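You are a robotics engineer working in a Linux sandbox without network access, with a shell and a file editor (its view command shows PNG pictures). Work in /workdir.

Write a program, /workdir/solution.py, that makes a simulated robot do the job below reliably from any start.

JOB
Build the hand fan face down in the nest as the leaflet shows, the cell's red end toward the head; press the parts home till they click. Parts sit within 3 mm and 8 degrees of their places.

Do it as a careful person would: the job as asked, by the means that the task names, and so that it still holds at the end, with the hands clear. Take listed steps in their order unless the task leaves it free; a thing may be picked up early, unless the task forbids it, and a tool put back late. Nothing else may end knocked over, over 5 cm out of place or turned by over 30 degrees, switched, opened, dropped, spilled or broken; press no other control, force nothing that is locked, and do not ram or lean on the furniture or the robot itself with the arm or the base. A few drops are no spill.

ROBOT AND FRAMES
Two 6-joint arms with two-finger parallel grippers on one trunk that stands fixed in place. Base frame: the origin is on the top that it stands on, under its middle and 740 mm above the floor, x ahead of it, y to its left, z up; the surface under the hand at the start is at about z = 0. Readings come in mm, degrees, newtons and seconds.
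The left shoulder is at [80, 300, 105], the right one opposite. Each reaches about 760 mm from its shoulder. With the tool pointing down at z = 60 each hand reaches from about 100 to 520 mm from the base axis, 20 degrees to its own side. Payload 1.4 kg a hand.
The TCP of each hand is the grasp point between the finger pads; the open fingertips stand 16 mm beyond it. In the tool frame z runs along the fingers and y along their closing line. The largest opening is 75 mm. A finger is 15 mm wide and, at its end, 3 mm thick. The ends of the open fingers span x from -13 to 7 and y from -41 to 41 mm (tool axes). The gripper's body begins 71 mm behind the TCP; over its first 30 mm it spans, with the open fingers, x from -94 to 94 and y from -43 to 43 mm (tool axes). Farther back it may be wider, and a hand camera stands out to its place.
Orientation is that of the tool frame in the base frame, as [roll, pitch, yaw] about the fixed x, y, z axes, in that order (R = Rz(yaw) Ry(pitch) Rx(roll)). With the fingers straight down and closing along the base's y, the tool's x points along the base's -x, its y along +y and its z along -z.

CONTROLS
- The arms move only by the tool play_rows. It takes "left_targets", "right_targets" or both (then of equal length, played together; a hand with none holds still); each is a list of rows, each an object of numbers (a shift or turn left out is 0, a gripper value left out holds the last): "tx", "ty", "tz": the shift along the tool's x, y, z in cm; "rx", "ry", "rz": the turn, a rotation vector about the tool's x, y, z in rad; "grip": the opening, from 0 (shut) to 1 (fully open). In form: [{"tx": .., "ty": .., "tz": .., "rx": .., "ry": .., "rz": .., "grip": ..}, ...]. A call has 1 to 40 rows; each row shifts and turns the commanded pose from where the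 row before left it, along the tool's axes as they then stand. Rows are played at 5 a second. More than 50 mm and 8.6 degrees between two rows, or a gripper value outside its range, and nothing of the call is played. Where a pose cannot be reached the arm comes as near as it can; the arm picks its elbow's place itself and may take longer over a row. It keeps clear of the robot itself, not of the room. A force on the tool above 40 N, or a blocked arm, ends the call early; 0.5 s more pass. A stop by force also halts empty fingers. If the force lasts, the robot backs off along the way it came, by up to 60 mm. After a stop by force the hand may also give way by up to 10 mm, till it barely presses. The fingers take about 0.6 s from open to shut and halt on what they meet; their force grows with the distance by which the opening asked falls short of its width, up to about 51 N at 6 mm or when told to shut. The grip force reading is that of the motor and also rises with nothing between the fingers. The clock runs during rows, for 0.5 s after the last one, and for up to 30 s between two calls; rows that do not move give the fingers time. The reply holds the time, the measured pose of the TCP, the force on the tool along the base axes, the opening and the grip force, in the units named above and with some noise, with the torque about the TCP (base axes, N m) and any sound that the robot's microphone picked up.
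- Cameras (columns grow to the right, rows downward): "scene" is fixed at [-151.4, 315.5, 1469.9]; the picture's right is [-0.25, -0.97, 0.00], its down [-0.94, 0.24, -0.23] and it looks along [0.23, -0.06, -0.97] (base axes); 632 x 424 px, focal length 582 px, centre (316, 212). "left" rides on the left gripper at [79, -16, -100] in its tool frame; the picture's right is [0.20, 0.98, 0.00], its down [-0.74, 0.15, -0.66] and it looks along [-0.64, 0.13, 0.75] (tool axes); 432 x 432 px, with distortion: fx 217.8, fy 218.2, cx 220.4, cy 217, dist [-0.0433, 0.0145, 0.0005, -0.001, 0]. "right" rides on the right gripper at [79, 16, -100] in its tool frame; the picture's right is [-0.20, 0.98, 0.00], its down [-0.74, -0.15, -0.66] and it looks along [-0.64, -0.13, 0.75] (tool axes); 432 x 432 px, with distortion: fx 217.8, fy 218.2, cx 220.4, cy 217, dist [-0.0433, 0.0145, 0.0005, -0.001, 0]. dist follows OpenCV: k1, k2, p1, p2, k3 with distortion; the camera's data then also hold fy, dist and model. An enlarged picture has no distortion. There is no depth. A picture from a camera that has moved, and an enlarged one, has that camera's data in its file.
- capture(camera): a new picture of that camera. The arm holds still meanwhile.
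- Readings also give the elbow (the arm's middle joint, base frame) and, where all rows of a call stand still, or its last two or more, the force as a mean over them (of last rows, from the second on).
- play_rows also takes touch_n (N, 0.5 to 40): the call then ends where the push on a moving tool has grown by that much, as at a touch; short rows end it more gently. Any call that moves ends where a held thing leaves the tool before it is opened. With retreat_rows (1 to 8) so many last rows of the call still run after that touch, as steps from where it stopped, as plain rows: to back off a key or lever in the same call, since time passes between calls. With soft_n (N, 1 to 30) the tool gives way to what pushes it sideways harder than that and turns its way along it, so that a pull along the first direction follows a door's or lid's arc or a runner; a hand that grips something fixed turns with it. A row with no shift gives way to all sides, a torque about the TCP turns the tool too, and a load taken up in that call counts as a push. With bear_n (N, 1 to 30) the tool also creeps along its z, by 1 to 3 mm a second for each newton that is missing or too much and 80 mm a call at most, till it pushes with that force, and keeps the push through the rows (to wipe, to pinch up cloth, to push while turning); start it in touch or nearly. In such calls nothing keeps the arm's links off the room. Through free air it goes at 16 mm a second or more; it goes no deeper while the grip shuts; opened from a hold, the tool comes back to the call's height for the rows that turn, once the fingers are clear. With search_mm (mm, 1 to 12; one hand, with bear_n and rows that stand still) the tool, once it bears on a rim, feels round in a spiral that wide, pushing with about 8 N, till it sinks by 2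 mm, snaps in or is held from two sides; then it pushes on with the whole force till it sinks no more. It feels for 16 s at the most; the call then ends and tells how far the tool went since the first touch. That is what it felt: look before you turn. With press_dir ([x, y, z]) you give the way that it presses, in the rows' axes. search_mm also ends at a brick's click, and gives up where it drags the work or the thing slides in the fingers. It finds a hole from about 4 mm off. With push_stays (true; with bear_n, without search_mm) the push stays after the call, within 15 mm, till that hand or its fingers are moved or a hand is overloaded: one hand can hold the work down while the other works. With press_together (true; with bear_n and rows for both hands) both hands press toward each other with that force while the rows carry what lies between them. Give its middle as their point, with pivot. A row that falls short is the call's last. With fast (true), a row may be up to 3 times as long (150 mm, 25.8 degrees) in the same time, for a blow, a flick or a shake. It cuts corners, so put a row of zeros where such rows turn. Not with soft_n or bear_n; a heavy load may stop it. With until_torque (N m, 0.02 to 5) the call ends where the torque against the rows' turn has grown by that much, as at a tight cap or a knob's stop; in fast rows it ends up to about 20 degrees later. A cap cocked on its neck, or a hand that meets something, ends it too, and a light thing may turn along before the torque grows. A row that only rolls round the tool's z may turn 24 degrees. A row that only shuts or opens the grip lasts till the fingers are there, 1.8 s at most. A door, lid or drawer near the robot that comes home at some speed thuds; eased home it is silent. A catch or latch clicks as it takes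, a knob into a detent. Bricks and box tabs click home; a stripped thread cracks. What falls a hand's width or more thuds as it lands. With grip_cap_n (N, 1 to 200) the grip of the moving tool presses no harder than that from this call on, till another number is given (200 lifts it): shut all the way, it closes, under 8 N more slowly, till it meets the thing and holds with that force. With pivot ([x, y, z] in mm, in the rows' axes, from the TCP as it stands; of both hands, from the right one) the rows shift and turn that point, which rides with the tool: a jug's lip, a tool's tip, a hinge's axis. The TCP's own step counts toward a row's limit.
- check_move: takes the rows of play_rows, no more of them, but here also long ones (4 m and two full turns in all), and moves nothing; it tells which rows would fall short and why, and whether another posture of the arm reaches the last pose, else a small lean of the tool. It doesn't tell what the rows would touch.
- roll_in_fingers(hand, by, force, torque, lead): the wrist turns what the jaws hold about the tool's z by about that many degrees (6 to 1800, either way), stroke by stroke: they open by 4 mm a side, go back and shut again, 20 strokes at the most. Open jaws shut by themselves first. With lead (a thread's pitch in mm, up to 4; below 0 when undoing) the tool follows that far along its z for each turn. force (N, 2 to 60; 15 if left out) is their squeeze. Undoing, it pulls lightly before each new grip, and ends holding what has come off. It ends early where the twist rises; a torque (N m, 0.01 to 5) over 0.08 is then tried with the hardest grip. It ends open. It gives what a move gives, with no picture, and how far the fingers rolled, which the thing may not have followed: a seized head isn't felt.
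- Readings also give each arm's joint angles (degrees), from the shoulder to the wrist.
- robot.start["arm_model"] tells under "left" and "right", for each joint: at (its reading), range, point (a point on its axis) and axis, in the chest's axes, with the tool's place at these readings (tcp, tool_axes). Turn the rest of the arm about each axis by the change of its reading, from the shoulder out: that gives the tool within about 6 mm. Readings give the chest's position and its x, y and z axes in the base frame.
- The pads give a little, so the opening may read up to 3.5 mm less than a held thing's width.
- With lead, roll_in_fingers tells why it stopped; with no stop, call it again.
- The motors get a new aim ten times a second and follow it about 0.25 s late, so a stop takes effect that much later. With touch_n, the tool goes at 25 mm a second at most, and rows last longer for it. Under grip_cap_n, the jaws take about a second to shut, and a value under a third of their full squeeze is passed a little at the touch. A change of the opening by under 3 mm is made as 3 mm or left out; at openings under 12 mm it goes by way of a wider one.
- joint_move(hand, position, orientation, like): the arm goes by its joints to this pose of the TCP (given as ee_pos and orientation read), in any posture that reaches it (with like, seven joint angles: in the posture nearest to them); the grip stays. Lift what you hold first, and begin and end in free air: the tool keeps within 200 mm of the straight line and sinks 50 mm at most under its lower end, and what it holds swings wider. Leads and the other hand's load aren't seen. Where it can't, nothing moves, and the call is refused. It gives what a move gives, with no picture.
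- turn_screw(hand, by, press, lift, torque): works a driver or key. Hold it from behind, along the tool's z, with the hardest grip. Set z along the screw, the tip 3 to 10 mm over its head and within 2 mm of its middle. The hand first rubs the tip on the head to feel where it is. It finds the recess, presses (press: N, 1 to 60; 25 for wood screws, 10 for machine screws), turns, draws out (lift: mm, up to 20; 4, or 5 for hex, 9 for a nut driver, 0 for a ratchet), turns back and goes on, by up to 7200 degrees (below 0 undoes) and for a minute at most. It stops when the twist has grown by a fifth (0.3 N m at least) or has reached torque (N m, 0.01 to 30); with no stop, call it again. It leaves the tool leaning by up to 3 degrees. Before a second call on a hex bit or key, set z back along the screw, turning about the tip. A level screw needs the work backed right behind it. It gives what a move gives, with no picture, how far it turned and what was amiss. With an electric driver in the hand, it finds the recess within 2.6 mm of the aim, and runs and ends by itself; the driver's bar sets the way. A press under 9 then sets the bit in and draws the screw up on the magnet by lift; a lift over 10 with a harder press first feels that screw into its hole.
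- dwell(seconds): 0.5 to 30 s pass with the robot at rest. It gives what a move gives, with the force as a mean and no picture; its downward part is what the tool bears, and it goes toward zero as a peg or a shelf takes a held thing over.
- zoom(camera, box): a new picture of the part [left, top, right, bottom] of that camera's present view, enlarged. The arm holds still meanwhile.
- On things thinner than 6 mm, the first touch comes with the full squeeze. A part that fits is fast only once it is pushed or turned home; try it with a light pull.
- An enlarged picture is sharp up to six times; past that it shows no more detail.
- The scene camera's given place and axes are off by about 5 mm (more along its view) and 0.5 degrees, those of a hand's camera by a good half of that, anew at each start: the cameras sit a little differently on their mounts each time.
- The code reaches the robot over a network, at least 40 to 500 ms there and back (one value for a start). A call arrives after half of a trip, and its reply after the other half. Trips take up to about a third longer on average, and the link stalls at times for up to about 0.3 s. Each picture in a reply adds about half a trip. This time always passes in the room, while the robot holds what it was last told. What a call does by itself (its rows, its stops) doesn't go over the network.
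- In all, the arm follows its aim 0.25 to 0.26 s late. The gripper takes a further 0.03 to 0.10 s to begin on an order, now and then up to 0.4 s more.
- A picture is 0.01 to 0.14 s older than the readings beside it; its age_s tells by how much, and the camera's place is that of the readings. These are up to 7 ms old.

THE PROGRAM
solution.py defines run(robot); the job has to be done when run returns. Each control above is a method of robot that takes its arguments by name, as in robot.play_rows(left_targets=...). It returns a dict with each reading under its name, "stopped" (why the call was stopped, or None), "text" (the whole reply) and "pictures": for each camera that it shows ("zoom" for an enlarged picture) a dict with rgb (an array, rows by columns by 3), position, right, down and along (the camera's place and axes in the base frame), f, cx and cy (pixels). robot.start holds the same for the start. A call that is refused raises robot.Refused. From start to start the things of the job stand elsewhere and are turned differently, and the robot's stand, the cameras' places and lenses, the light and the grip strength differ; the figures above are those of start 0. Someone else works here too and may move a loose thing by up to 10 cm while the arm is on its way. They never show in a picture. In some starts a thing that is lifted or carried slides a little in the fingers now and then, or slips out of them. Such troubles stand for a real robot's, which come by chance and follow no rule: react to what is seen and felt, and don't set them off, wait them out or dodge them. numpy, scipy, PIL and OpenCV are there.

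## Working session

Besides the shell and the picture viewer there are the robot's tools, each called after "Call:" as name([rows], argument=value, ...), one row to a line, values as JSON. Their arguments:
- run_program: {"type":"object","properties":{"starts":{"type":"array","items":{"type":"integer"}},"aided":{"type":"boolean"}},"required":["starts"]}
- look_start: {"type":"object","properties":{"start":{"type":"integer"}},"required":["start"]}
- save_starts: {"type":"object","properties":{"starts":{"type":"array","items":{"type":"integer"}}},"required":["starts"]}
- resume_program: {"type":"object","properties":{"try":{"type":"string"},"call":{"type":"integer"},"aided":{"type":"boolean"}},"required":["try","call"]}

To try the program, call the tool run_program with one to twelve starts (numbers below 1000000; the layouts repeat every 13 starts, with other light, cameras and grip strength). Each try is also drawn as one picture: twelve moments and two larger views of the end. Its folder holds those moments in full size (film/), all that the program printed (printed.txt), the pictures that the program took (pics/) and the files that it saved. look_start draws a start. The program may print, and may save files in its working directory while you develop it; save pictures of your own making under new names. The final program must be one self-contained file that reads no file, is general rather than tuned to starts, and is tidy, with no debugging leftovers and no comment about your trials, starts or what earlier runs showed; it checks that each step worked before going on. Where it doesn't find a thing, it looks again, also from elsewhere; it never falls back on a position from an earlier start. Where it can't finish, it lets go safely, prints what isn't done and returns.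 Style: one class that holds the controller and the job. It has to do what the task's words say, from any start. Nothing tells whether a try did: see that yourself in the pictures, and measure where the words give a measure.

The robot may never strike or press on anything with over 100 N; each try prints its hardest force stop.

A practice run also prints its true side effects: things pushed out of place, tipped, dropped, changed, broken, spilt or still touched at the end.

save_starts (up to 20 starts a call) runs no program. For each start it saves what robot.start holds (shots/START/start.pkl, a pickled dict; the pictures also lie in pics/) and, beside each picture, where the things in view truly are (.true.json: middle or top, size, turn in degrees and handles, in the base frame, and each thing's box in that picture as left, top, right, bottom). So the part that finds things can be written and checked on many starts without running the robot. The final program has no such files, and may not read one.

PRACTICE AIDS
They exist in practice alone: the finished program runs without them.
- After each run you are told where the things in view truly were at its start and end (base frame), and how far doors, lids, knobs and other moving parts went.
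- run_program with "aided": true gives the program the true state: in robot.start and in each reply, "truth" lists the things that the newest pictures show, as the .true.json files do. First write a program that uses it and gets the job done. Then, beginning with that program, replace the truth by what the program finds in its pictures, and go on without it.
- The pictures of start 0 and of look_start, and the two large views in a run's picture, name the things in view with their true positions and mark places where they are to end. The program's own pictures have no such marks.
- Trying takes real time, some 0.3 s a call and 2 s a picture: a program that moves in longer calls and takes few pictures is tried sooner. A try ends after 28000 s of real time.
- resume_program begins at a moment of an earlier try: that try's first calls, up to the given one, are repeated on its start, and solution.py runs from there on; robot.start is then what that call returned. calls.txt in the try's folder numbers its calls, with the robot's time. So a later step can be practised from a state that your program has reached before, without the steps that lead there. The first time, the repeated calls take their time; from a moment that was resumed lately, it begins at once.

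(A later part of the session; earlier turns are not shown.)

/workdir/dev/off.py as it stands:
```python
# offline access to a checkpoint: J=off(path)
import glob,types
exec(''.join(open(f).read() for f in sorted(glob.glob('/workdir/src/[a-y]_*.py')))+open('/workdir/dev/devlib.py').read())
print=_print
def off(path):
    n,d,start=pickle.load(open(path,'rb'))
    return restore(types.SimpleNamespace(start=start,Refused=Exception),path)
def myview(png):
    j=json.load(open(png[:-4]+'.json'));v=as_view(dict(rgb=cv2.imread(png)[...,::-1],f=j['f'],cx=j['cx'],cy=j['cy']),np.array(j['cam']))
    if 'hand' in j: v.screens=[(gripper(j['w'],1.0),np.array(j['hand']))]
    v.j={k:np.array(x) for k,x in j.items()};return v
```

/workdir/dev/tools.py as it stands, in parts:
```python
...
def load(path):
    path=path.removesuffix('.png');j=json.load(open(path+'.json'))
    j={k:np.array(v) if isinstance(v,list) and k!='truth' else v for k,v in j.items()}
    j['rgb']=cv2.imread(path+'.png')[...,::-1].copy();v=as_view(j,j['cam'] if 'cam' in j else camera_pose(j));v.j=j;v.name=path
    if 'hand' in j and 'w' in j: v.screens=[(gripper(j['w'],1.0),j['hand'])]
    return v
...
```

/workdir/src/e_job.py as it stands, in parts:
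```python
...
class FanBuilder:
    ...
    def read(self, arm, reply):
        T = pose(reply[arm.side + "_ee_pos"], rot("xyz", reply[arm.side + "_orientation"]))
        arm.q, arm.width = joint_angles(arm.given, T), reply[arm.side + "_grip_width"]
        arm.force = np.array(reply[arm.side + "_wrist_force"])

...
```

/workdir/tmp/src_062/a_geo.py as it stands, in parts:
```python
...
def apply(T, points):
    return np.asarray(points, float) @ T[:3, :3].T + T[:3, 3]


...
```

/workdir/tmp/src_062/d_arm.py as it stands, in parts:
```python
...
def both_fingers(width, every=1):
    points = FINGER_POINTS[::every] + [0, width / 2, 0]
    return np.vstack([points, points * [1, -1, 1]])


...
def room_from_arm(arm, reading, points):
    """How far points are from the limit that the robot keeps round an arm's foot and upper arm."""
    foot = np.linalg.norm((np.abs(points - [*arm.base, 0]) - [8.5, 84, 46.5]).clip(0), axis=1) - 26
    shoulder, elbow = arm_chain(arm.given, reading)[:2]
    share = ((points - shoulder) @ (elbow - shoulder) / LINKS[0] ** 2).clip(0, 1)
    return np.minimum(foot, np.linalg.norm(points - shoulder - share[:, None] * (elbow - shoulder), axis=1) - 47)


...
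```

```bash
cd /workdir && cat src/d_arm* src/c_models*
```

```text
# ---------------------------------------------------------------- the arms

SHOULDER = (20.0, 105.0)
LINKS = np.array([264.0, 252.25, 74.0])
ELBOW_SET = 13.76
WRIST_TO_TCP = np.array([44.0, 0.0, 166.3])
LIMITS = np.array([(-148, 148), (-88, 118), (22, 175), (-88, 88), (-88, 88), (-118, 118)], float)
FRICTION = np.array([0.21, 0.55, 0.5, 0.31, 0.41, 0.37])
BACKLASH = np.array([0.15, 0, 0, 0.05, 0.05, 0])
STIFFNESS = np.array([80, 80, 80, 10, 10, 10]) * 1000 * (np.pi / 180) ** 2


def arm_chain(build, q):
    """Shoulder, elbow, wrist pitch joint and wrist centre for the joint angles q.

    The build tells where the arm stands and how the tool sits on its flange."""
    pitch = np.radians([q[1], q[1] + q[2] - ELBOW_SET, q[1] + q[2] + q[3]])
    out = np.cumsum([SHOULDER[0], *LINKS * np.sin(pitch)])
    up = np.cumsum([SHOULDER[1], *LINKS * np.cos(pitch)])
    return apply(build.stand, np.array([out * np.cos(np.radians(q[0])), out * np.sin(np.radians(q[0])), up]).T)


def tool_pose(build, q):
    a = np.radians(q)
    R = build.stand[:3, :3] @ turn([0, 0, a[0]]) @ turn([0, a[1:4].sum(), 0]) @ turn([a[4], 0, 0]) @ turn([0, 0, a[5]])
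    return pose(arm_chain(build, q)[-1] + R @ WRIST_TO_TCP, R) @ build.flange


def joint_angles(build, T):
    """Joint angles for a tool pose; out of reach they leave LIMITS."""
    T = inv(build.stand) @ T @ inv(build.flange)
    x, y, z = T[:3, 3] - T[:3, :3] @ WRIST_TO_TCP
    swing = np.arctan2(y, x)
    M = turn([0, 0, -swing]) @ T[:3, :3]
    pitch = np.arctan2(M[0, 2], M[2, 2]) % (2 * np.pi)
    out, up = np.hypot(x, y) - SHOULDER[0] - LINKS[2] * np.sin(pitch), z - SHOULDER[1] - LINKS[2] * np.cos(pitch)
    a, b = LINKS[:2]
    bend = np.arccos(min(max((out ** 2 + up ** 2 - a ** 2 - b ** 2) / (2 * a * b), -1), 1))
    bend = max(bend, np.radians(LIMITS[2, 0] - 4 - ELBOW_SET))
    shoulder = np.arctan2(out, up) - np.arctan2(b * np.sin(bend), a + b * np.cos(bend))
    elbow = bend + np.radians(ELBOW_SET)
    return np.degrees([swing, shoulder, elbow, pitch - shoulder - elbow, -np.arcsin(min(max(M[1, 2], -1), 1)),
                       np.arctan2(M[1, 0], M[1, 1])])


def jacobian(build, q, point):
    """How a point that rides with the tool moves for a degree of each joint."""
    local = apply(inv(tool_pose(build, q)), point)
    return np.array([apply(tool_pose(build, q + d), local) - point for d in np.eye(6) / 100]).T * 100


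def room_in_joints(arm, q):
    """How far the readings at the true joint angles q are from their limits."""
    reading = q - arm.errors
    return min((reading - LIMITS[:, 0]).min(), (LIMITS[:, 1] - reading).min())


def straight(A, B, step, turn_step=6.0):
    """Poses from A (left out) to B along a straight line."""
    d = offset(A, B)
    n = int(max(np.linalg.norm(d[:3]) / step, np.degrees(np.linalg.norm(d[3:])) / turn_step)) + 1
    return [nudged(A, d * k / n) for k in range(1, n + 1)]


def grid(xs, ys, zs):
    return np.stack(np.meshgrid(xs, ys, zs), -1).reshape(-1, 3)


def finger_points():
    """Points on one finger, with its inner face at y = 0."""
    points = []
    for d in (0, 1.5, 3, 5, 7, 9, 12, 15, 19, 23, 28, 34, 41, 50, 58, 67, 76):
        back, inner, outer = (np.interp(d, FINGER[:, 0], FINGER[:, k]) for k in (1, 2, 3))
        back = min(back, -6.3 - 0.94 * d)
        points.append(grid(np.linspace(back, 6.5, 9 + (d > 8) * 5), np.linspace(inner, outer, 3), [TIP - d]))
    return np.vstack(points)


FINGER_POINTS = finger_points()
BALL = unit(np.array([p for p in grid(*[(-1, -0.4, 0.4, 1)] * 3) if np.abs(p).max() == 1]))
HAND_POINTS = np.vstack([grid([20, 40, 58, 79, 100], [-36, -12, 12, 36], [-84, -125]),
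                         *[BALL * 38 + [-44, 0, z] for z in (-125, -166)]])
BODY_POINTS = grid(np.linspace(-94, 8, 8), np.linspace(-1, 1, 9), [-60, -95])


def both_fingers(width, every=1):
    points = FINGER_POINTS[::every] + [0, width / 2, 0]
    return np.vstack([points, points * [1, -1, 1]])


def arm_points(build, q, T, width):
    """Points on the hand's body, the wrist and the forearm."""
    _, elbow, pitch_joint, wrist = arm_chain(build, q)
    outward = np.cross(pitch_joint - wrist, [np.sin(np.radians(q[0])), -np.cos(np.radians(q[0])), 0]) / LINKS[2]
    balls = [wrist + 45 * outward, pitch_joint, *[pitch_joint + (elbow - pitch_joint) * s for s in (0.25, 0.5)]]
    body = BODY_POINTS * [1, max(45, width / 2 + 28), 1]
    return np.vstack([apply(T, HAND_POINTS), apply(T, body), *[BALL * 42 + p for p in balls]])


def room_from_arm(arm, reading, points):
    """How far points are from the limit that the robot keeps round an arm's foot and upper arm."""
    foot = np.linalg.norm((np.abs(points - [*arm.base, 0]) - [8.5, 84, 46.5]).clip(0), axis=1) - 26
    shoulder, elbow = arm_chain(arm.given, reading)[:2]
    share = ((points - shoulder) @ (elbow - shoulder) / LINKS[0] ** 2).clip(0, 1)
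    return np.minimum(foot, np.linalg.norm(points - shoulder - share[:, None] * (elbow - shoulder), axis=1) - 47)


def room_from_self(arm, q, width):
    """How far the hand and its camera are from that limit of their own arm, which goes by the readings."""
    body = grid([-94, -64, -35, -6], [-44, 0, 44], [-60, -95])
    points = np.vstack([both_fingers(width, 4), body, [77.5, -16 * arm.outward, -115]])
    room = room_from_arm(arm, q - arm.errors, apply(tool_pose(arm.given, q - arm.errors), points))
    return min(room[:-1].min(), room[-1] - 17)


# ---------------------------------------------------------------- the bench as a map of heights

MAP_CORNER, MAP_SIZE = np.array([-300, -850]), (1000, 1700)
MAT_CELL = 4
TALL = 400.0


def cells(points):
    """Map rows and columns of points."""
    index = np.clip(np.rint(points[..., :2] - MAP_CORNER).astype(int), 0, np.array(MAP_SIZE) - 1)
    return index[..., 0], index[..., 1]


def round_kernel(radius):
    return cv2.getStructuringElement(cv2.MORPH_ELLIPSE, (2 * radius + 1,) * 2)


def paint_heights(heights, shape, T):
    corners = apply(T, shape.V)[shape.F[shape.normal @ T[2, :3] > 0.02]]
    layer = np.full_like(heights, -1)
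    tops = corners[..., 2].max(1)
    pixels = np.rint((corners[..., :2] - MAP_CORNER)[..., ::-1] * 8).astype(np.int32)
    for k in np.argsort(tops):
        cv2.fillConvexPoly(layer, pixels[k], float(tops[k]), cv2.LINE_8, 3)
    np.maximum(heights, layer, out=heights)


def headroom(heights, points):
    return (points[:, 2] - heights[cells(points)]).min()


def landed(view, part, T, heights):
    """The pose T moved along the line of sight till the part lies on what is under it."""
    below = cv2.erode(heights.clip(0), round_kernel(1))
    poses = [at_height(view, part, T, T[2, 3] + lift) for lift in np.arange(-8, 8.1, 0.25)]
    return min(poses, key=lambda P: abs(headroom(below, apply(P, part.shape.V))))


def widened(heights):
    """The map as it is and with everything on it widened, by margin."""
    maps = {0: heights, 1: cv2.dilate(heights, round_kernel(1)), 3: cv2.dilate(heights, round_kernel(3))}
    for narrow, wide in ((3, 6), (6, 12), (12, 21)):
        maps[wide] = cv2.dilate(maps[narrow], round_kernel(3), iterations=(wide - narrow) // 3)
    return maps


def mat_points():
    x, y = np.meshgrid(*[np.arange(0, n, MAT_CELL) + c for n, c in zip(MAP_SIZE, MAP_CORNER)], indexing="ij")
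    return np.stack([x, y, 0 * x], -1)


def behind_mat(mat, paper, least):
    """Heights beyond the last green seen in each lane: there the cartons stand, and the leaflet that leans back."""
    patches, _ = ndimage.label(ndimage.binary_opening(mat, np.ones((2, 3))))
    mat = (np.bincount(patches.ravel())[patches] > 400) & (patches > 0)
    rows = np.arange(len(mat))[:, None]
    bulky = ndimage.grey_opening(~mat & (rows * MAT_CELL > least - MAP_CORNER[0]), 110 // MAT_CELL)
    last = ((mat & ~np.logical_or.accumulate(bulky)) * rows).max(0)
    last = ndimage.grey_opening(ndimage.grey_closing(last, 80 // MAT_CELL), 130 // MAT_CELL)
    strip = np.take_along_axis(paper, np.minimum(last + np.arange(1, 6)[:, None], len(mat) - 1), 0).sum(0) > 0
    leaflet = ndimage.binary_erosion(ndimage.binary_opening(ndimage.binary_closing(strip, np.ones(5)), np.ones(60)),
                                     np.ones(9))
    depth = np.arange(MAP_SIZE[0])[:, None] - np.maximum(last * MAT_CELL, least - MAP_CORNER[0]).repeat(MAT_CELL)
    return np.where(depth > 0, np.where(leaflet.repeat(MAT_CELL), np.minimum(15 + 2.8 * depth, TALL), TALL), -1)


# ---------------------------------------------------------------- models


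def nest():
    plate = loft([[(-49.35 + e, -164.4 + e, z), (49.35 - e, -164.4 + e, z), (49.35 - e, 44.15 - e, z),
                   (-49.35 + e, 44.15 - e, z)] for e, z in ((0, 8.9), (0, 9.3), (0.7, 10))])
    cheek = prism([(17.5, 22.9), (23.9, 22.9), (23.9, 30.7), (19.5, 33.1), (17.5, 30.4)], -118, -104.2, (0, 2, 1))
    return solid([plate, lathe([(30, 10), (37, 10), (37, 16.9), (31.8, 16.9), (30, 14.85)]),
                  box(-23.9, 23.9, -118, -104.2, 10, 22.9), *mirrored(cheek), box(-7.8, 7.8, -158, -148.3, 10, 32.15),
                  *[disc(4.2, 10, 12, (x, y), 12) for x in (-41.15, 41.15) for y in (-156.2, 35.7)]],
                 [box(-49.3, 49.3, -164.3, 44.1, 0, 8.9)])


PEDESTALS = (-50, 0, 50)


def pallet():
    return solid([box(-75, 75, -28, 28, 0, 5)], [box(x - 6, x + 6, -6, 6, 5, 14) for x in PEDESTALS])


def mast():
    pole = moved(disc(23, 0, 700), pose([0, 0, 90]) @ spin("y", -17))
    return solid([disc(53, 0, 68), disc(37, 68, 102), pole])


def housing():
    foot = [(27.55, 4.9), (25.4, 4.9), (25.4, 0), (28.3, 0), (29.5, 1.25)]
    rim = [(29.5, 26), (28.25, 26), (27.55, 24.7), (27.55, 22.1), (24.45, 22.1), (24.45, 20.3), (27.55, 20.3)]
    post = prism([(10.4, 6.25), (11.8, 6.25), (11.8, 11.95), (10.4, 10.65)], 7, 11.8, (0, 2, 1))
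    return solid([lathe(foot + rim, -50.2, 230.2, 40), lathe(foot + [(29.5, 12.8), (27.55, 12.8)], 230.2, 309.8, 10),
                  disc(18.05, 0, 6.25, sides=40), *repeated(mirrored(post), 4)])


def tile():
    return solid([box(-10.05, 10.05, -10.05, 10.05, 0.15, 3.85)])


def heat_sink():
    fins = [m for y, x in ((4, 8.6), (6, 7.4), (8, 5.2)) for m in mirrored(box(x, 10, y - 0.4, y + 0.4, 8.95, 9))]
    cup = lathe([(7.86, 3), (8.66, 3), (9.65, 8.95), (9.65, 9), (8.66, 9), (7.86, 7.95)], sides=32)
    return solid([box(-10, 10, -10, 10, 0, 2.95), cup, *repeated(fins, 4)], [tube(8, 9.55, 2.95, 8.9, sides=16)])


def motor():
    return solid([turned([(7, 0), (7.6, 0.6), (7.6, 2.45)]), disc(7.6, 2.45, 13.25), disc(0.9, 13.25, 21, sides=20)])


def rotor():
    blade = loft([[(r * np.cos(a), r * np.sin(a), 1.9 + 11.1 * s + e)
                   for r, e in ((8.3, -0.27), (12.5, -0.27), (19.25, -0.27), (19.25, 0.27), (12.5, 0.27), (8.3, 0.27))
                   for a in [np.radians(68.75 * s + 0.2 * (r - 19.25))]] for s in np.linspace(0, 1, 7)])
    return solid([turned([(8.97, 0.85), (8.97, 14.4), (8.22, 16.6)]), *repeated([blade], 5)])


def frame():
    pairs = [box(15.27, 17.05, -130.45, -21.5, 4.8, 13), box(9.82, 14.87, -113.25, -59.15, 2, 9.84),
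             *[box(9.82, 14.87, y - 0.92, y + 0.92, 9.84, 11.87) for y in (-76.85, -93.8)],
             *[box(13.93, 15.27, y - 3.9, y + 3.9, 9.84, 15.3) for y in (-58.15, -102.4)]]
    return solid([lathe([(23, 9), (27, 9), (27, 14.2), (26.35, 17), (23, 17)], -76.1, 256.1, 44),
                  tube(23, 27, 9, 12, first=256.1, last=283.9, sides=4), *[m for pair in pairs for m in mirrored(pair)],
                  box(-13.5, 13.5, -52.6, -27.15, 2, 8.6), box(-9, 9, -28.8, -27.6, 8.6, 11.55),
                  *[box(-3, 3, y - 0.3, y + 0.3, 4.8, 15.1) for y in (-53.35, -120.15)],
                  box(-15.27, 15.27, -121.6, -120.4, 2, 13), box(-10.2, 10.2, -124.57, -121.9, 9.1, 12.8),
                  box(-10.2, 10.2, -130.45, -127.5, 9.1, 12.8)],
                 [box(-15.27, 15.27, -130.35, -25, 1, 2), box(-10.1, 10.1, -130.35, -121.9, 2, 9.1)])


def board():
    return solid([box(-13, 13, -11, 11, 0, 1.05), box(-5.8, 5.8, -5.8, 5.8, 1.05, 9.2),
                  box(-12.15, -7.65, -3.95, 3.95, 1.05, 4.45), box(7.65, 12.5, -4.25, 4.25, 1.05, 3.9),
                  box(-5, 3, 7.2, 10.15, 1.05, 2.5)])


def cell():
    halves = [(8.4, -32.45), (9.2, -31.65), (9.2, 21.3)], [(9.2, 21.3), (9.2, 31.65), (8.4, 32.45)]
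    return solid([moved(turned(profile), pose([0, 0, 9.2]) @ spin("x", -90)) for profile in halves])


def clamp():
    return solid([box(-12.5, 12.5, -7.1, 7.1, 10.4, 11.4), *mirrored(box(9.9, 12.5, -7.1, 7.1, 0, 10.4))])


def wire_loop():
    """The line of light along the shiny wire. The pins count threefold, as it is they that have to fit."""
    bow = [(12.8 * np.cos(a), 11.9 * np.sin(a) - 1.4, 2) for a in np.linspace(np.pi, 2 * np.pi, 13)]
    pins = mirrored(wire([(8.7, 15.1, 2), (11.4, 15.1, 2)]))
    shape = solid([wire([(-12.8, 16, 2), *bow, (12.8, 16, 2)]), *pins * 3])
    shape.gleam = 1.1
    return shape


def shell():
    drum = lathe([(28.05, 0), (29.5, 0), (29.5, 31), (28.1, 31), (27.4, 30.15), (27.4, 24.3), (24.35, 24.3),
                  (24.35, 22.4), (28.05, 22.4)])
    steps = [box(-x, x, -124.5, -27.8, *z) for x, z in ((16.9, (0, 8)), (15.37, (8, 9.7)), (13.45, (9.7, 11.65)))]
    return solid([drum, *steps, box(-10.45, 10.45, -130.5, -124.5, 0, 11.65),
                  *mirrored(box(29.5, 30.65, -1.8, 1.8, -14.2, 13.15))])


def grille():
    return solid([tube(24.87, 27, 1.4, 4.2), turned([(7, 3.7), (7, 12), (6.05, 13)])])


def trim_ring():
    return solid([lathe([(24.33, 0.2), (26, 0.2), (26, 3.6), (29.5, 3.6), (29.5, 9.75), (28.4, 11), (26.3, 11),
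                         (24.33, 8.3)])])


TIP = 16.0
DOWN = pose(R=np.diag([-1.0, 1.0, -1.0]))
# Cross-sections of a finger: distance from its tip, back edge (tool x), inner and outer face (from the opening).
FINGER = np.array([(0, -6.3, 0, 2.5), (1, -7.2, 0, 3.05), (27, -28, 0.3, 7.6), (50, -49, 3, 17), (76, -94, 3, 27)])


def fingers(width, margin=0.0, sections=FINGER):
    m, w = margin, width / 2
    V, F = loft([[(x - m, w + a - m, z), (6.5 + m, w + a - m, z), (6.5 + m, w + b + m, z), (x - m, w + b + m, z)]
                 for d, x, a, b in sections for z in [TIP - d + m * (d == 0)]])
    return [(V, F), (V * [1, -1, 1], F[:, ::-1])]


def gripper(width, margin):
    return solid(fingers(width, margin) + [box(-94, 12, -70, 70, -95, -56), box(-80, 5, -45, 45, -200, -95)])


# ---------------------------------------------------------------- the parts, in the leaflet's order


def holds(tip, width, headings=(0,), leans=(0,), slack=9, squeeze=200, rest=np.eye(4)):
    """Grasps with the middle of the fingertips at a point of the part as it rests; at heading 0 they close along y."""
    return [SimpleNamespace(pose=inv(rest) @ pose(tip) @ spin("z", a) @ DOWN @ spin("y", lean) @ pose([0, 0, -TIP]),
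                            width=width, opening=min(width + slack, 74), lean=abs(lean), squeeze=squeeze)
            for a in headings for lean in leans]


def leaning(grasp, lean):
    """The grasp with the hand leaning further about its closing line, and a little higher for it."""
    T = pose([0, 0, 3.5 * abs(np.sin(np.radians(lean)))]) @ grasp.pose @ pose([0, 0, TIP]) @ spin("y", lean)
    return SimpleNamespace(**{**vars(grasp), "pose": T @ pose([0, 0, -TIP]), "lean": abs(lean)})


def narrowed(grasp):
    """The grasp for a tight spot."""
    return SimpleNamespace(**{**vars(grasp), "opening": grasp.width + 4})


def new_part(name, shape, period=360, catch=0, **more):
    """A thing that looks the same after each period of turn about its z.

    host, seat: the nest or the earlier part that takes it, and its place there. twist: how far it may sit turned.
    entries: heights above the seat at which it meets its guides, each with the shift toward the head that clears it.
    catch: height at which it waits to be clicked home. overhangs: whether that push is beyond the saddle.
    waits, play: its pose over the seat when let go, and how much that varies. slop: how far aside a push still helps.
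    short: height at which the fingers have to let go. release: height under which they may.
    grasps: holds to fit it with. handles: more holds to move it with. presses: where fingertips push it home.
    rests: how it can lie. raisers, shifters: holds to stand it up from its side, and to move it as it lies.
    tint: a colour test and points that pass it. near, fell: where it was lost, and the pose that it fell from.
    let_in: the way by which it came into its seat."""
    low, high = shape.V.min(0), shape.V.max(0)
    usual = dict(catch=catch, release=max(catch, 1.5) + 1, short=0, overhangs=False, twist=7, handles=[],
                 waits=np.eye(4), play=(0.4, 0.4, 3, 2, 2, 2), slop=2.5, rests=[np.eye(4)], tint=None, near=None,
                 fell=None, let_in=None)
    return SimpleNamespace(name=name, shape=shape, period=period, turns=[spin("z", a) for a in range(0, 360, period)],
                           middle=(low + high) / 2, radius=np.linalg.norm(shape.V - (low + high) / 2, axis=1).max(),
                           **{**usual, **more})


def new_parts():
    along, across, any_way = (0, 180), (90, 270), range(0, 360, 30)
    square, round_ = 90, 15
    side, slants = pose([0, 0, 7.6]) @ spin("x", 90), (0, 15, -15, 28, -28, 35, -35)
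    return [
        new_part("front housing", housing(), host="nest", seat=(0, 0, 8.8), entries={7.7: 0}, twist=1.2,
                 grasps=holds((0, 0, 12), 59, (60, 75, 90, 105, 120, 240, 255, 270, 285, 300), (0, 15, -15), 14),
                 handles=holds((0, 0, 5), 59, (0, 30, 150, 180, 210, 330), slack=14),
                 presses=[holds((0, 0, 26), 55.5, (70, 90, 110, 250, 270, 290))]),
        new_part("cooler tile", tile(), square, host="front housing", seat=(0, 0, 6.25), entries={5.7: 0}, short=4.2,
                 release=7.3, tint=(pale, *grid([-3, 3], [-3, 3], [3.85])),
                 grasps=holds((0, 0, 1.3), 20), presses=[holds((0, 0, 4), 0)]),
        new_part("heat sink", heat_sink(), square, host="front housing", seat=(0, 0, 10.25), entries={2: 0}, catch=0.7,
                 grasps=holds((0, 0, 3.5), 20), presses=[holds((0, 0, 9), 15, (0, 30, 60))]),
        new_part("motor", motor(), round_, host="heat sink", seat=(0, 0, 3), entries={6: 0}, catch=2,
                 grasps=holds((0, 0, 7.5), 15), presses=[holds((0, 0, 13), 6)], rests=[np.eye(4), side],
                 raisers=holds((0, -6, 5.6), 15, [90], [-31], rest=side)
                 + holds((0, -6, 5.6), 15, [270], [31], rest=side),
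                 shifters=[hold for y in (-6, -10, -3) for hold in holds((0, y, 5.6), 15, across, slants, rest=side)]
                 + holds((0, -10.5, 4.5), 21, along, slants, squeeze=20, rest=side)),
        new_part("rotor", rotor(), 72, host="motor", seat=(0, 0, 14), entries={6.3: 0}, catch=2,
                 grasps=holds((0, 0, 13.3), 18, (0, 18, 36, 54)), presses=[holds((0, 0, 16.6), 0, (0, 36))]),
        new_part("frame", frame(), host="nest", seat=(0, 0, 23), entries={10: 0, 4.5: 0}, catch=1,
                 grasps=holds((0, -55, 6), 34, across, (0, 15, -15)),
                 handles=holds((0, -85, 6), 34, across) + holds((0, -30, 6), 34, across),
                 presses=[holds((0, 0, 17), 47, (60, 90, 120, 240, 270, 300))]),
        new_part("driver board", board(), host="frame", seat=(0, -40.8, 8.6), entries={6.5: 0, 3: -0.8}, catch=1.1,
                 release=2.2,
                 tint=(red, *grid([-10.3], [-2, 0, 2], [4.45])), presses=[holds((0, 0, 9.2), 0, any_way)],
                 grasps=holds((0, 0, 5.3), 11.6, across, slack=7) + holds((0, 0, 4), 11.6, along, slack=7)),
        new_part("cell", cell(), host="frame", seat=(0, -86.7, 2), entries={13: 0.6, 10.3: -0.5}, catch=5,
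                 tint=(red, *grid([-4, 0, 4], [26.5], [18])),
                 grasps=holds((0, 0, 7), 18, across), presses=[holds((0, 0, 18.4), 0, any_way)],
                 handles=holds((0, -22, 4), 18, across) + holds((0, 21, 4), 18, across) + holds((0, 0, 5), 65, along)),
        new_part("cell clamp", clamp(), 180, host="frame", seat=(0, -85.3, 9.84), entries={3: 0.9}, catch=1,
                 grasps=holds((0, 0, 5), 25, [90]), handles=holds((0, 0, 6), 14.2),
                 presses=[holds((0, 0, 11.4), 0, any_way)]),
        new_part("wire loop", wire_loop(), host="frame", seat=(0, -141.2, 8.5), entries={3.3: -1.3}, catch=2.2,
                 overhangs=True, waits=pose([0, 0, 1.2]) @ spin("x", 4.5), play=(1, 1.5, 0.3, 1.5, 0.5, 2), slop=1.3,
                 grasps=holds((0, -1, -0.5), 28.6, across, (0, 15, -15)) + holds((0, -1, 0.3), 28.6, across),
                 presses=[holds((0, 10.5, 4.3), 22.5, across)]),
        new_part("back shell", shell(), host="frame", seat=(0, 0, 13), entries={14.5: 0, 5: 0}, catch=2.4,
                 rests=[pose([0, 0, 14.7]) @ spin("x", 6.3)],
                 grasps=holds((0, -66, 2), 33.8, [90], (0, -15), squeeze=12)
                 + holds((0, -48, 2), 33.8, [270], (0, 15, -15), squeeze=12),
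                 handles=holds((0, -85, 2), 33.8, across, squeeze=12),
                 presses=[holds((0, 0, 31), 55.5, any_way), holds((0, -85, 11.65), 15, any_way)]),
        new_part("grille", grille(), round_, host="back shell", seat=(0, 0, 24.3), entries={7: 0},
                 grasps=holds((0, 0, 6.5), 14), presses=[holds((0, 0, 13), 0)]),
        new_part("trim ring", trim_ring(), round_, host="back shell", seat=(0, 0, 27.4), entries={4: 0}, catch=1.5,
                 grasps=holds((0, 0, 5), 59, slack=14, squeeze=20), presses=[holds((0, 0, 11), 52)])]
```

```bash
cd /workdir && ls dev tmp/*.py && ls runs/*/checks.pk && cat tmp/t7.py && cat tmp/body.py | head -60
```

```text
tmp/a011.py
tmp/a011b.py
tmp/an1.py
tmp/an2.py
tmp/an3.py
tmp/body.py
tmp/bz.py
tmp/c.py
tmp/c1.py
tmp/c2.py
tmp/c3.py
tmp/c4.py
tmp/cal.py
tmp/crop.py
tmp/dips.py
tmp/e1.py
tmp/e2.py
tmp/e3.py
tmp/e4.py
tmp/e5.py
tmp/e6.py
tmp/e7.py
tmp/e8.py
tmp/ed.py
tmp/f1.py
tmp/f2.py
tmp/f3.py
tmp/f4.py
tmp/f5.py
tmp/f6.py
tmp/f7.py
tmp/f8.py
tmp/fing.py
tmp/firsts.py
tmp/fr.py
tmp/fr2.py
tmp/g1.py
tmp/g2.py
tmp/inhand.py
tmp/kin.py
tmp/kin2.py
tmp/kin3.py
tmp/kin4.py
tmp/lh.py
tmp/lm.py
tmp/loopbody.py
tmp/lowfit.py
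tmp/lp.py
tmp/lq.py
tmp/lq2.py
tmp/lr.py
tmp/ls.py
tmp/lt.py
tmp/lu.py
tmp/lx.py
tmp/ly.py
tmp/lz.py
tmp/map.py
tmp/mast.py
tmp/mont.py
tmp/mt.py
tmp/mt2.py
tmp/nd.py
tmp/nest.py
tmp/nest2.py
tmp/ov.py
tmp/placed.py
tmp/plot.py
tmp/pr.py
tmp/r1.py
tmp/remat.py
tmp/sc.py
tmp/sc2.py
tmp/slids.py
tmp/stalls.py
tmp/t.py
tmp/t4_body.py
tmp/t5.py
tmp/t6.py
tmp/t7.py
tmp/why.py

dev:
cases.py
devlib.py
fake.py
full.py
geo.py
lib0.py
m.py
moved.py
off.py
res.sh
seg.sh
sm.py
t1.py
t2.py
t3.py
t4.py
tools.py
vis.py
runs/024_start8/checks.pk
runs/025_start8/checks.pk
runs/045_start25/checks.pk
runs/048_start26/checks.pk
runs/057_start49/checks.pk
runs/057_start52/checks.pk
runs/066_start64/checks.pk
exec(open('/workdir/dev/off.py').read())
J=off('runs/062_start64/cp_0292_trouble.pk');O=pickle.load(open('runs/066_start64/checks.pk','rb'))
for arm in J.arms:
    print(arm.side,arm.errors,arm.build.stand[:3,3]);R=[]
    for side,q,P,B,m,r in O:
        if side!=arm.side: continue
        ok='every row' in r;s=re.search(r'short by ([\d.]+)',r);body=ok or "body" in r
        if not body: continue
        m2=J.room_beside(arm,np.vstack([arm_points(arm.given,q-arm.errors,B,0),apply(B,both_fingers(0,4))]))
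        R.append((round(m,1),round(min(m2,room_from_self(arm,q,0)),1),ok,float(s[1]) if s else 0,(B[:3,3]-P[:3,3]).round().tolist(),apply(P,[0,0,16]).round().tolist(),q.round().tolist()))
    for k in (0,1):
        for lo in range(-16,24,4):
            S=[r[2] for r in R if lo<=r[k]<lo+4]
            if S: print('%d:%d/%d'%(lo,sum(S),len(S)),end=' ')
        print()
    for r in sorted([r for r in R if not r[2]],key=lambda r:-r[1])[:6]: print(' bad',*r)
    for r in sorted([r for r in R if r[2]],key=lambda r:r[5][0]+max(0,r[5][2]-13)*9-max(0,215-r[5][1])*-2)[:6]: print(' ok',*r)
def run(robot):
    J=restore(robot,'/workdir/runs/062_start64/cp_0292_trouble.pk');out=[];rng=np.random.default_rng(0)
    for arm in J.arms[::-1]:
        J.grip(arm,0)
        J.travel(arm,J.post(arm,J.bearing(arm,np.array([200,200,0])),150 if arm.side=='left' else 480,130,0 if arm.side=='left' else 30))
        A=tool_pose(arm.given,arm.q+arm.lead);n=0
        while n<170:
            pt=np.array([rng.uniform(96,125),rng.uniform(205,250),rng.choice([3,13,32])])
            opts=list(J.pointings(arm,pt,range(-45,46,15),20));P,c=opts[rng.integers(len(opts))];q=joint_angles(arm.build,P)
            if room_in_joints(arm,q)<3: continue
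            m=min(room_from_self(arm,q,0),J.room_beside(arm,np.vstack([arm_points(arm.build,q,P,0),apply(P,both_fingers(0,4))])))
            if not -8<m<20: continue
            B=tool_pose(arm.given,q-arm.errors);D=inv(A)@B;n+=1
            try: r=robot.check_move(**{arm.side+'_targets':[dict(zip(("tx","ty","tz","rx","ry","rz"),np.r_[D[:3,3]/10,rotvec(D)].tolist()))]})['text']
            except robot.Refused as e: r='refused %s'%e
            out.append((arm.side,q,P,B,m,r))
        J.park(arm)
    pickle.dump(out,open('checks.pk','wb'))
    for o in out[:3]+out[-3:]: _print(o[0],round(o[4],1),o[5][:300])
```

```bash
cd /workdir && cat dev/res.sh dev/full.py dev/devlib.py | head -170
```

```text
#!/bin/sh
# res.sh checkpoint.pk nparts [python line] : resume body building the next nparts
cat > /workdir/tmp/body.py <<Y
def run(robot):
    J=restore(robot,'$(realpath $1)')
    $3
    for part in [p for p in J.parts if p.name not in J.built][:$2]:
        J.build_in(part)
Y
/workdir/mk tmp/body.py
def run(robot):
    J=FanBuilder(Counted(robot))
    try: J.run()
    except SystemExit: _print('LIMIT')
    except Exception:
        import traceback;print(traceback.format_exc());_print('CRASH')
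    _print(len(J.built)-1,'built')


import json, os, pickle, time, re, sys
np.set_printoptions(precision=2,suppress=True,linewidth=170)
NAMES={'front housing':'front housing','ceramic cooler tile':'cooler tile','round grille':'grille','copper heat sink':'heat sink','small motor':'motor','small rotor':'rotor','bare frame':'frame','driver board':'driver board','banded cell':'cell','cell clamp':'cell clamp','wire loop':'wire loop','open back shell':'back shell','trim ring':'trim ring','parts pallet':'pallet'}
def save(name,view,**extra):
    os.makedirs('my',exist_ok=True)
    cv2.imwrite(f'my/{name}.png',view.rgb[...,::-1])
    json.dump(dict(f=view.f,cx=view.c[0]+.5,cy=view.c[1]+.5,cam=view.T)|extra,open(f'my/{name}.json','w'),default=lambda x:x.tolist())
def start_no(): return int(re.search(r'start(\d+)',os.getcwd()).group(1))
def truth():
    j=json.load(open(f'/workdir/shots/{start_no()%13}/pics/000_scene.true.json'));return {NAMES.get(t['name'],t['name']):t for t in j['things']}
_print=print
def print(*a,show=False):
    with open('log.txt','a') as f: _print(*[round(x,2) if isinstance(x,float) else x for x in a],file=f)
    if show: _print(*a)
class Counted:
    pics,most=0,90
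    def __init__(s,r,n=0): s.r,s.n,s.start,s.Refused=r,n,r.start,r.Refused
    def __getattr__(s,k):
        f=getattr(s.r,k)
        def g(**kw):
            s.n+=1;s.pics+=k=='zoom'
            if s.pics>s.most: print('Stopped: DEV LIMIT');raise SystemExit
            return f(**kw)
        return g
def keep(self,view,name,**extra):
    if view.screens: extra|=dict(hand=view.screens[0][1],w=min(self.arms,key=lambda a:np.linalg.norm(self.hand(a)[:3,3]-view.T[:3,3])).width)
    save('%04d_%s'%(self.robot.n,name.replace(' ','_')),view,**extra)
def heard(self,reply,only=False):
    if only and 'heard' not in reply['text']: return
    odd=[l for l in reply['text'].split('\n') if l and not re.match(r'(time|left_|right_|chest|stops so far|\w+ joints allow)',l)]
    if odd or reply['stopped']: print('  #%d'%self.robot.n,reply['stopped'] or '',' | '.join(odd)[:260])
def checkpoint(self,name,way=None):
    if name.startswith(('built','surveyed','ready')): self.robot.pics=0
    d={k:v for k,v in self.__dict__.items() if k not in('robot','maps','no_mat','mast','parts','things','assembly')}
    d['way']=way;d['notes']={n:{k:v for k,v in vars(p).items() if k in('score','near','fell')} for n,p in self.things.items()}
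    d['arms']=[SimpleNamespace(**vars(A)|dict(load=A.load and SimpleNamespace(**vars(A.load)|dict(part=SimpleNamespace(name=A.load.part.name),arm=None)))) for A in self.arms];d['nest_sights']=[]
    pickle.dump((self.robot.n,d,self.robot.start),open('cp_%04d_%s.pk'%(self.robot.n,name.replace(' ','_')),'wb'));print('== checkpoint',self.robot.n,name,'t %.0f cpu %.0f'%(time.time()-T0,time.process_time()))
def drawn(self,view,items,name):
    im=cv2.resize(view.rgb[...,::-1],None,fx=1.5,fy=1.5,interpolation=cv2.INTER_CUBIC)
    for k,(sh,T) in enumerate(items):
        e,s=visible(view,sh,T,[i for i in items if i[0] is not sh],[1500,400][k>0])
        for p in (project(view,apply(T,on_edges(sh,e,s)[0]))+.5)*1.5-.5: cv2.circle(im,tuple(np.int32(p*16)),12,[(0,255,255),(0,0,255)][k>0],-1,cv2.LINE_AA,4)
    os.makedirs('ov',exist_ok=True);cv2.imwrite('ov/%04d_%s.jpg'%(self.robot.n,name.replace(' ','_')),im)
FanBuilder.drawn=drawn
T0=time.time()
FanBuilder.keep,FanBuilder.heard,FanBuilder.checkpoint=keep,heard,checkpoint
def restore(robot,path):
    n,d,start=pickle.load(open(path,'rb'));R=Counted(robot,n);R.start=start;J=FanBuilder(R);J.__dict__.update(d)
    for n,p in J.things.items(): vars(p).update(J.notes[n])
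    for A in J.arms:
        A.rest=joint_angles(A.given,J.post(A,75*A.outward,200,130));A.bulk=None;A.sag=getattr(A,'sag',np.zeros(6))
        if A.load: A.load.part=J.things[A.load.part.name];A.load.arm=A;A.load.unseen=0
    J.assembly=joined([(nest() if k=='nest' else J.things[k].shape,T) for k,T in J.built.items()]);J.remap();return J
def second_opinion(self,load,seat,nest):
    arm,part=load.arm,load.part
    view=self.look_at_load(load,20);P=self.hand(arm)@load.pose
    self.keep(view,'lowered '+part.name,seat=seat,nest=nest,part=P)
    nest2,seat2=self.seat_in(view,part,load.seat,[(part.shape,P)])
    f=fit([(view,part.shape)],P,spread_of((.3,.2,.5,.5,1,1),self.hand(arm)),.6,[(self.assembly,nest2)],bloom=.1)
    self.drawn(view,[(self.assembly,nest2),(part.shape,f.T)],'lowered '+part.name)
    H=inv(pose(R=self.hand(arm)[:3,:3]@DOWN[:3,:3]))[:3,:3]
    print('  visual gap',H@(f.T[:3,3]-seat2[:3,3]),'encoder',H@(P[:3,3]-seat[:3,3]),'yaw %.1f'%heading(inv(seat2)@f.T),f.met)
FanBuilder.second_opinion=second_opinion
```

```bash
cd /workdir && cat tmp/sc2.py | head -40; python3 - <<'E'
import pickle,glob
for f in sorted(glob.glob('runs/*/checks.pk')):
    O=pickle.load(open(f,'rb'));print(f,len(O),[type(x).__name__ for x in O[0]],str(O[0][-1])[:150].replace('\n','|'))
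E
cat dev/off.py
```

```text
exec(open('/workdir/dev/off.py').read())
J=off(glob.glob('runs/055_start49/cp_*surveyed.pk')[0]);A=J.arms[0];N=SimpleNamespace(**vars(A)|dict(build=A.given))
out=sum([pickle.load(open(f,'rb')) for f in glob.glob('runs/057_*/checks.pk')],[])
body = grid([-94, -64, -35, -6], [-44, 0, 44], [-60, -95])
L=np.vstack([both_fingers(27, 4), body, [77.5, -16, -115]])
for q,T,t in out:
    hit="robot's body" in t;r=room_from_self(N,q,T,27)
    if hit and r>3.5 or not hit and r<-3:
        P=apply(T,L);rr=room_from_arm(N,q,P);rr[-1]-=17;k=rr.argmin()
        print(hit,round(r,1),q.round(),L[k].round(),(P[k]-[*A.base,0]).round(),re.findall(r'row \d+: |short by [\d.]+ mm and [\d.]+',t))
runs/024_start8/checks.pk 900 ['ndarray', 'ndarray', 'str'] every row is in reach
runs/025_start8/checks.pk 1200 ['ndarray', 'ndarray', 'str'] left hand would fall short: row 4 (row 4: the arm would meet the robot's body; short by 21.0 mm and 0.0 degrees; no clear posture reaches the last pos
runs/045_start25/checks.pk 1100 ['ndarray', 'ndarray', 'ndarray', 'str'] every row is in reach
runs/048_start26/checks.pk 3 ['tuple', 'tuple', 'tuple', 'tuple', 'tuple', 'tuple', 'tuple', 'tuple', 'tuple', 'tuple', 'tuple', 'tuple', 'tuple', 'tuple', 'tuple', 'tuple', 'tuple', 'tuple', 'tuple', 'tuple', 'tuple', 'tuple', 'tuple', 'tuple', 'tuple', 'tuple', 'tuple', 'tuple', 'tuple', 'tuple', 'tuple', 'tuple', 'tuple', 'tuple', 'tuple', 'tuple', 'tuple', 'tuple', 'tuple', 'tuple', 'tuple', 'tuple', 'tuple', 'tuple', 'tuple', 'tuple', 'tuple', 'tuple', 'tuple', 'tuple', 'tuple', 'tuple', 'tuple', 'tuple', 'tuple', 'tuple', 'tuple', 'tuple', 'tuple', 'tuple', 'tuple', 'tuple', 'tuple', 'tuple', 'tuple', 'tuple', 'tuple', 'tuple', 'tuple', 'tuple', 'tuple', 'tuple', 'tuple', 'tuple', 'tuple',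 'tuple', 'tuple', 'tuple', 'tuple', 'tuple', 'tuple', 'tuple', 'tuple', 'tuple', 'tuple', 'tuple', 'tuple', 'tuple', 'tuple', 'tuple', 'tuple', 'tuple', 'tuple', 'tuple', 'tuple', 'tuple', 'tuple', 'tuple', 'tuple', 'tuple', 'tuple', 'tuple', 'tuple', 'tuple', 'tuple', 'tuple', 'tuple', 'tuple', 'tuple', 'tuple', 'tuple', 'tuple', 'tuple', 'tuple', 'tuple', 'tuple', 'tuple', 'tuple', 'tuple', 'tuple', 'tuple', 'tuple', 'tuple', 'tuple', 'tuple', 'tuple', 'tuple', 'tuple', 'tuple', 'tuple', 'tuple', 'tuple', 'tuple', 'tuple', 'tuple', 'tuple', 'tuple', 'tuple', 'tuple', 'tuple', 'tuple', 'tuple', 'tuple', 'tuple', 'tuple', 'tuple', 'tuple', 'tuple', 'tuple', 'tuple', 'tuple', 'tuple', 'tuple', 'tuple', 'tuple', 'tuple', 'tuple', 'tuple', 'tuple', 'tuple', 'tuple', 'tuple', 'tuple', 'tuple', 'tuple', 'tuple', 'tuple', 'tuple', 'tuple', 'tuple', 'tuple', 'tuple', 'tuple', 'tuple', 'tuple', 'tuple', 'tuple', 'tuple', 'tuple', 'tuple', 'tuple', 'tuple', 'tuple', 'tuple', 'tuple', 'tuple', 'tuple', 'tuple', 'tuple', 'tuple', 'tuple', 'tuple', 'tuple', 'tuple', 'tuple', 'tuple', 'tuple', 'tuple', 'tuple', 'tuple', 'tuple', 'tuple', 'tuple', 'tuple', 'tuple', 'tuple', 'tuple', 'tuple', 'tuple', 'tuple', 'tuple', 'tuple', 'tuple', 'tuple', 'tuple', 'tuple', 'tuple', 'tuple', 'tuple', 'tuple', 'tuple', 'tuple', 'tuple', 'tuple', 'tuple', 'tuple', 'tuple', 'tuple', 'tuple', 'tuple', 'tuple', 'tuple', 'tuple', 'tuple', 'tuple', 'tuple', 'tuple', 'tuple', 'tuple', 'tuple', 'tuple', 'tuple', 'tuple', 'tuple', 'tuple', 'tuple', 'tuple', 'tuple', 'tuple', 'tuple', 'tuple', 'tuple', 'tuple', 'tuple', 'tuple', 'tuple', 'tuple', 'tuple', 'tuple', 'tuple', 'tuple', 'tuple', 'tuple', 'tuple', 'tuple', 'tuple', 'tuple', 'tuple', 'tuple', 'tuple', 'tuple', 'tuple', 'tuple', 'tuple', 'tuple',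 'tuple', 'tuple', 'tuple', 'tuple', 'tuple', 'tuple', 'tuple', 'tuple', 'tuple', 'tuple', 'tuple', 'tuple', 'tuple', 'tuple', 'tuple', 'tuple', 'tuple', 'tuple', 'tuple', 'tuple', 'tuple', 'tuple', 'tuple', 'tuple', 'tuple'] (np.float64(-26.534735500014992), array([ 67.53938765,  24.19609352, 102.69037714,  -2.57313169,|        11.85224246,  48.37306015]), array([[-7.74975
runs/057_start49/checks.pk 450 ['ndarray', 'ndarray', 'str'] every row is in reach
runs/057_start52/checks.pk 450 ['ndarray', 'ndarray', 'str'] every row is in reach
runs/066_start64/checks.pk 340 ['str', 'ndarray', 'ndarray', 'ndarray', 'float64', 'str'] right hand would fall short: row 1 (row 1: the arm would meet the robot's body; short by 25.0 mm and 13.0 degrees; no clear posture reaches the last p
# offline access to a checkpoint: J=off(path)
import glob,types
exec(''.join(open(f).read() for f in sorted(glob.glob('/workdir/src/[a-y]_*.py')))+open('/workdir/dev/devlib.py').read())
print=_print
def off(path):
    n,d,start=pickle.load(open(path,'rb'))
    return restore(types.SimpleNamespace(start=start,Refused=Exception),path)
def myview(png):
    j=json.load(open(png[:-4]+'.json'));v=as_view(dict(rgb=cv2.imread(png)[...,::-1],f=j['f'],cx=j['cx'],cy=j['cy']),np.array(j['cam']))
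    if 'hand' in j: v.screens=[(gripper(j['w'],1.0),np.array(j['hand']))]
    v.j={k:np.array(x) for k,x in j.items()};return v
```

```bash
cd /workdir && sed -n 1,30p tmp/sc.py | cut -c1-220; cat > tmp/sc3.py <<'E'
exec(open('/workdir/dev/off.py').read())
J=off('runs/062_start64/cp_0292_trouble.pk');O=pickle.load(open('runs/066_start64/checks.pk','rb'))
L=[a for a in J.arms if a.side=='left'][0]
for side,q,P,B,m,r in O:
    arm=[a for a in J.arms if a.side==side][0]
    ok='every row' in r
    if not ok and 'body' not in r: continue
    pts=apply(B,both_fingers(0,1))
    rr=room_from_arm(L,(q-arm.errors) if arm is L else L.rest,pts);k=rr.argmin()
    if (ok and m<0) or (not ok and m>3): print(side[0],ok,round(m,1),round(rr[k],1),(pts[k]-[*L.base,0]).round(),both_fingers(0,1)[k].round(),q.round(),re.findall(r'short by [\d.]+',r))
E
python3 tmp/sc3.py | sort | head -70
```

```text
exec(open('/workdir/dev/off.py').read())
for s in (49,52):
    J=off(glob.glob('runs/055_start%d/cp_*surveyed.pk'%s)[0]);A=J.arms[0];out=pickle.load(open('runs/057_start%d/checks.pk'%s,'rb'))
    if s==49:
        import collections;print(collections.Counter(re.sub(r'[\d.]+','#',t)[:200] for q,T,t in out).most_common(5))
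    hit=np.array([("robot's body" in t or 'itself' in t) for q,T,t in out]);N=SimpleNamespace(**vars(A)|dict(build=A.given))
    def score(f):
        r=np.array([f(q,T) for q,T,t in out]);ths=np.arange(-10,10,.5);e=[((r<th)!=hit).mean() for th in ths];k=np.argmin(e)
        return 'err %.3f at %.1f; worst hit %.1f worst free %.1f'%(e[k],ths[k],r[hit].max(),r[~hit].min())
    print(s,hit.mean())
    print('reading',score(lambda q,T:room_from_self(N,q,T,27)))
    print('mine',score(lambda q,T:room_from_self(A,q+A.errors,tool_pose(A.build,q+A.errors),27)))
    t={49:[13.8,-1,0],52:[-8.2,.8,0]}[s]
    def tr(q,T):
        P=pose(-np.array(t))@tool_pose(A.build,q+A.errors);return room_from_self(N,joint_angles(A.given,P),P,27)
    print('truth',score(tr))
l False 11.6 11.2 [  35. -110.   50.] [-14. -10. -18.] [-94.  18. 129.  79. -15.  26.] ['short by 6.0']
l False 13.4 13.3 [  33. -113.   56.] [-13. -13. -25.] [-92.  18. 129.  79. -15.  26.] ['short by 4.0']
l False 3.2 2.9 [ 37. -87.  40.] [ 6. -2. 16.] [-26.  18. 130.  78.  19.   1.] ['short by 4.0']
l False 3.6 3.4 [ 38. -70.  32.] [-8. -3. 14.] [-62.  15. 129.  81.   4.  26.] ['short by 7.0']
l False 3.8 4.1 [ 36. -95.  53.] [-15.  -6.  -3.] [-77. -34. 145.  69.   0.  40.] ['short by 34.0']
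l False 4.6 4.6 [ 39. -56.  14.] [ 6.  3. 14.] [-57.  -2. 139.  75. -15. -68.] ['short by 5.0']
l False 4.9 4.3 [ 39. -66.   4.] [ 6. -2. 16.] [-26.   3. 141.  71.  27.  64.] ['short by 61.0']
l False 6.5 6.2 [ 41. -74.  39.] [ 6. -2. 16.] [-37.  25. 125.  85.  22.  48.] ['short by 3.0']
l False 6.5 6.4 [ 41. -79.  34.] [ 6. -3. 14.] [-50. -14. 138.  71.  -1. -24.] ['short by 5.0']
l True -0.0 -0.0 [ 31. -97.  13.] [6. 6. 1.] [ -86.   20.  129.   85.  -24. -106.] []
l True -0.1 -1.4 [ 33. -73.  19.] [ 6.  2. 16.] [ -9.  15. 139.  74.  10. -50.] []
l True -0.4 -1.3 [ 33. -59.   2.] [ 6.  2. 16.] [-41.  11. 137.  77.  -8. -81.] []
l True -0.5 -0.9 [ 34. -85.  16.] [ 6. -2. 16.] [-56.   6. 133.  71.  -2. -26.] []
l True -0.5 -1.4 [ 33. -82.  20.] [-6. -2. 16.] [-40.  16. 131.  86.  25. 106.] []
l True -1.0 9.4 [ 43. -61.  92.] [  6.  27. -60.] [-50. -19. 144.  72. -17. -69.] []
l True -1.6 -2.6 [ 32. -78.   9.] [ 6. -2. 16.] [-38.  11. 136.  69.   9. -12.] []
l True -3.4 -3.9 [ 31. -69.  15.] [-6. -2. 16.] [-37.  21. 132.  82.  23.  77.] []
l True -3.5 -3.6 [ 31. -74.  10.] [ 6. -2. 16.] [-42.  29. 127.  78.  22.  48.] []
l True -3.5 -3.8 [ 31. -72.   8.] [ 6.  2. 16.] [-31.   7. 139.  69.   6. -37.] []
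l True -4.7 9.8 [ 41. -96.  57.] [-20.  -6.   1.] [-48. -39. 145.  76.  20.  97.] []
l True -5.0 -5.2 [ 29. -84.   0.] [ 6. -2. 16.] [-69.  20. 129.  78. -13. -66.] []
l True -5.8 -6.2 [ 28. -53.   7.] [ 6. -2. 16.] [-31.  14. 138.  73.  22.  57.] []
l True -7.2 -7.4 [ 27. -82.  10.] [ 6.  2. 16.] [-19.  12. 140.  67.  19. -14.] []
l True -7.6 -8.3 [ 25. -89.   8.] [ 6.  2. 16.] [-40.  10. 136.  70.   7. -38.] []
l True -7.7 -7.9 [ 27. -81.  11.] [ 6.  2. 16.] [-23.  21. 136.  71.  15. -25.] []
r False 10.6 7.5 [ 42. -73.  46.] [ 6.  2. 16.] [ 71.  58.  44.  59. -47. -16.] ['short by 4.0']
r False 11.6 9.9 [ 44. -70.  50.] [ 6.  2. 16.] [ 68.  59.  51.  54. -48.  40.] ['short by 4.0']
r False 3.1 1.2 [ 35. -89.  41.] [-24.   6.  -3.] [  74.   34.  100.    8.  -48. -100.] ['short by 13.0']
r False 3.8 1.8 [ 36. -85.  48.] [-28.   7.  -7.] [ 73.  37.  95.  11. -48. -71.] ['short by 13.0']
r False 4.2 2.0 [ 37. -53.  27.] [ 6.  2. 16.] [ 73.  49.  66.  39. -27.  49.] ['short by 11.0']
r False 4.3 3.8 [ 38. -79.  48.] [-20.   6.   1.] [ 79.  56.  43.  67. -22. -35.] ['short by 7.0']
r False 4.4 7.5 [ 38. -95.  58.] [ -7.  10. -18.] [84. 38. 78. 34. -1. -0.] ['short by 4.0']
r False 4.6 2.7 [ 37. -68.  45.] [ 6.  2. 16.] [ 73.  45.  69.  40. -27.  49.] ['short by 12.0']
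r False 4.8 5.0 [ 39. -85.  36.] [ 6. -6.  1.] [79. 45. 65. 55. -3. 85.] ['short by 8.0']
r False 5.1 2.6 [ 37. -52.  34.] [-6.  2. 16.] [ 74.  56.  50.  53. -46. -44.] ['short by 11.0']
r False 5.6 2.2 [ 37. -69.  47.] [ 6.  2. 16.] [ 70.  62.  40.  60. -47.  11.] ['short by 12.0']
r False 5.6 3.7 [ 38. -86.  31.] [-13.   4.   9.] [ 74.  42.  77.  39. -46. -73.] ['short by 3.0']
r False 6.2 4.3 [ 39. -73.  48.] [-20.   6.   1.] [ 73.  37.  92.  14. -48. -71.] ['short by 13.0']
r False 6.3 4.0 [ 38. -85.  49.] [-33.   8. -12.] [  74.   43.   77.   37.  -45. -102.] ['short by 10.0']
r False 7.7 7.3 [ 42. -70.  50.] [-9.  3. 13.] [  74.   41.   75.   42.  -45. -102.] ['short by 9.0']
r False 8.1 5.0 [ 39. -64.  45.] [ 6.  2. 16.] [ 71.  45.  73.  27. -50. -15.] ['short by 7.0']
r False 9.0 8.1 [ 42. -67.  51.] [-6.  2. 16.] [ 74.  45.  65.  48. -46. -72.] ['short by 8.0']
r False 9.1 9.6 [ 43. -75.  53.] [6. 5. 4.] [81. 40. 70. 40. -3. 27.] ['short by 4.0']
r False 9.2 8.8 [ 43. -65.  45.] [ 6. -2. 16.] [ 71.  35.  97.   6. -30.  80.] ['short by 6.0']
r False 9.7 9.3 [ 44. -68.  44.] [ 6. -2. 16.] [ 71.  42.  78.  35. -27.  78.] ['short by 5.0']
r True -0.4 4.3 [ 17. -35. 151.] [-94.   3. -60.] [ 86.  39.  71.  39.   0. -27.] []
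r True -0.4 4.9 [ 36. -97.  51.] [  6.  13. -25.] [86. 29. 99. 22. 20. 93.] []
r True -1.2 3.6 [ 35. -93.  56.] [ 6.  6. -3.] [89. 36. 76. 38. 21. 34.] []
r True -1.5 -2.0 [ 32. -87.  16.] [ 6. -2. 16.] [ 71.  34. 107.  -2. -31.  80.] []
r True -3.3 6.9 [ 31. -32. 154.] [-94. -27. -60.] [ 80.  53.  44.  69. -22. -63.] []
r True -5.2 -7.7 [ 27. -85.  21.] [ 6.  2. 16.] [ 69.  56.  64.  45. -48.  39.] []
r True -6.4 -4.8 [ 25. -97.  20.] [-11.  -4.  11.] [ 83.  24. 118.  -6. -23. -91.] []
```

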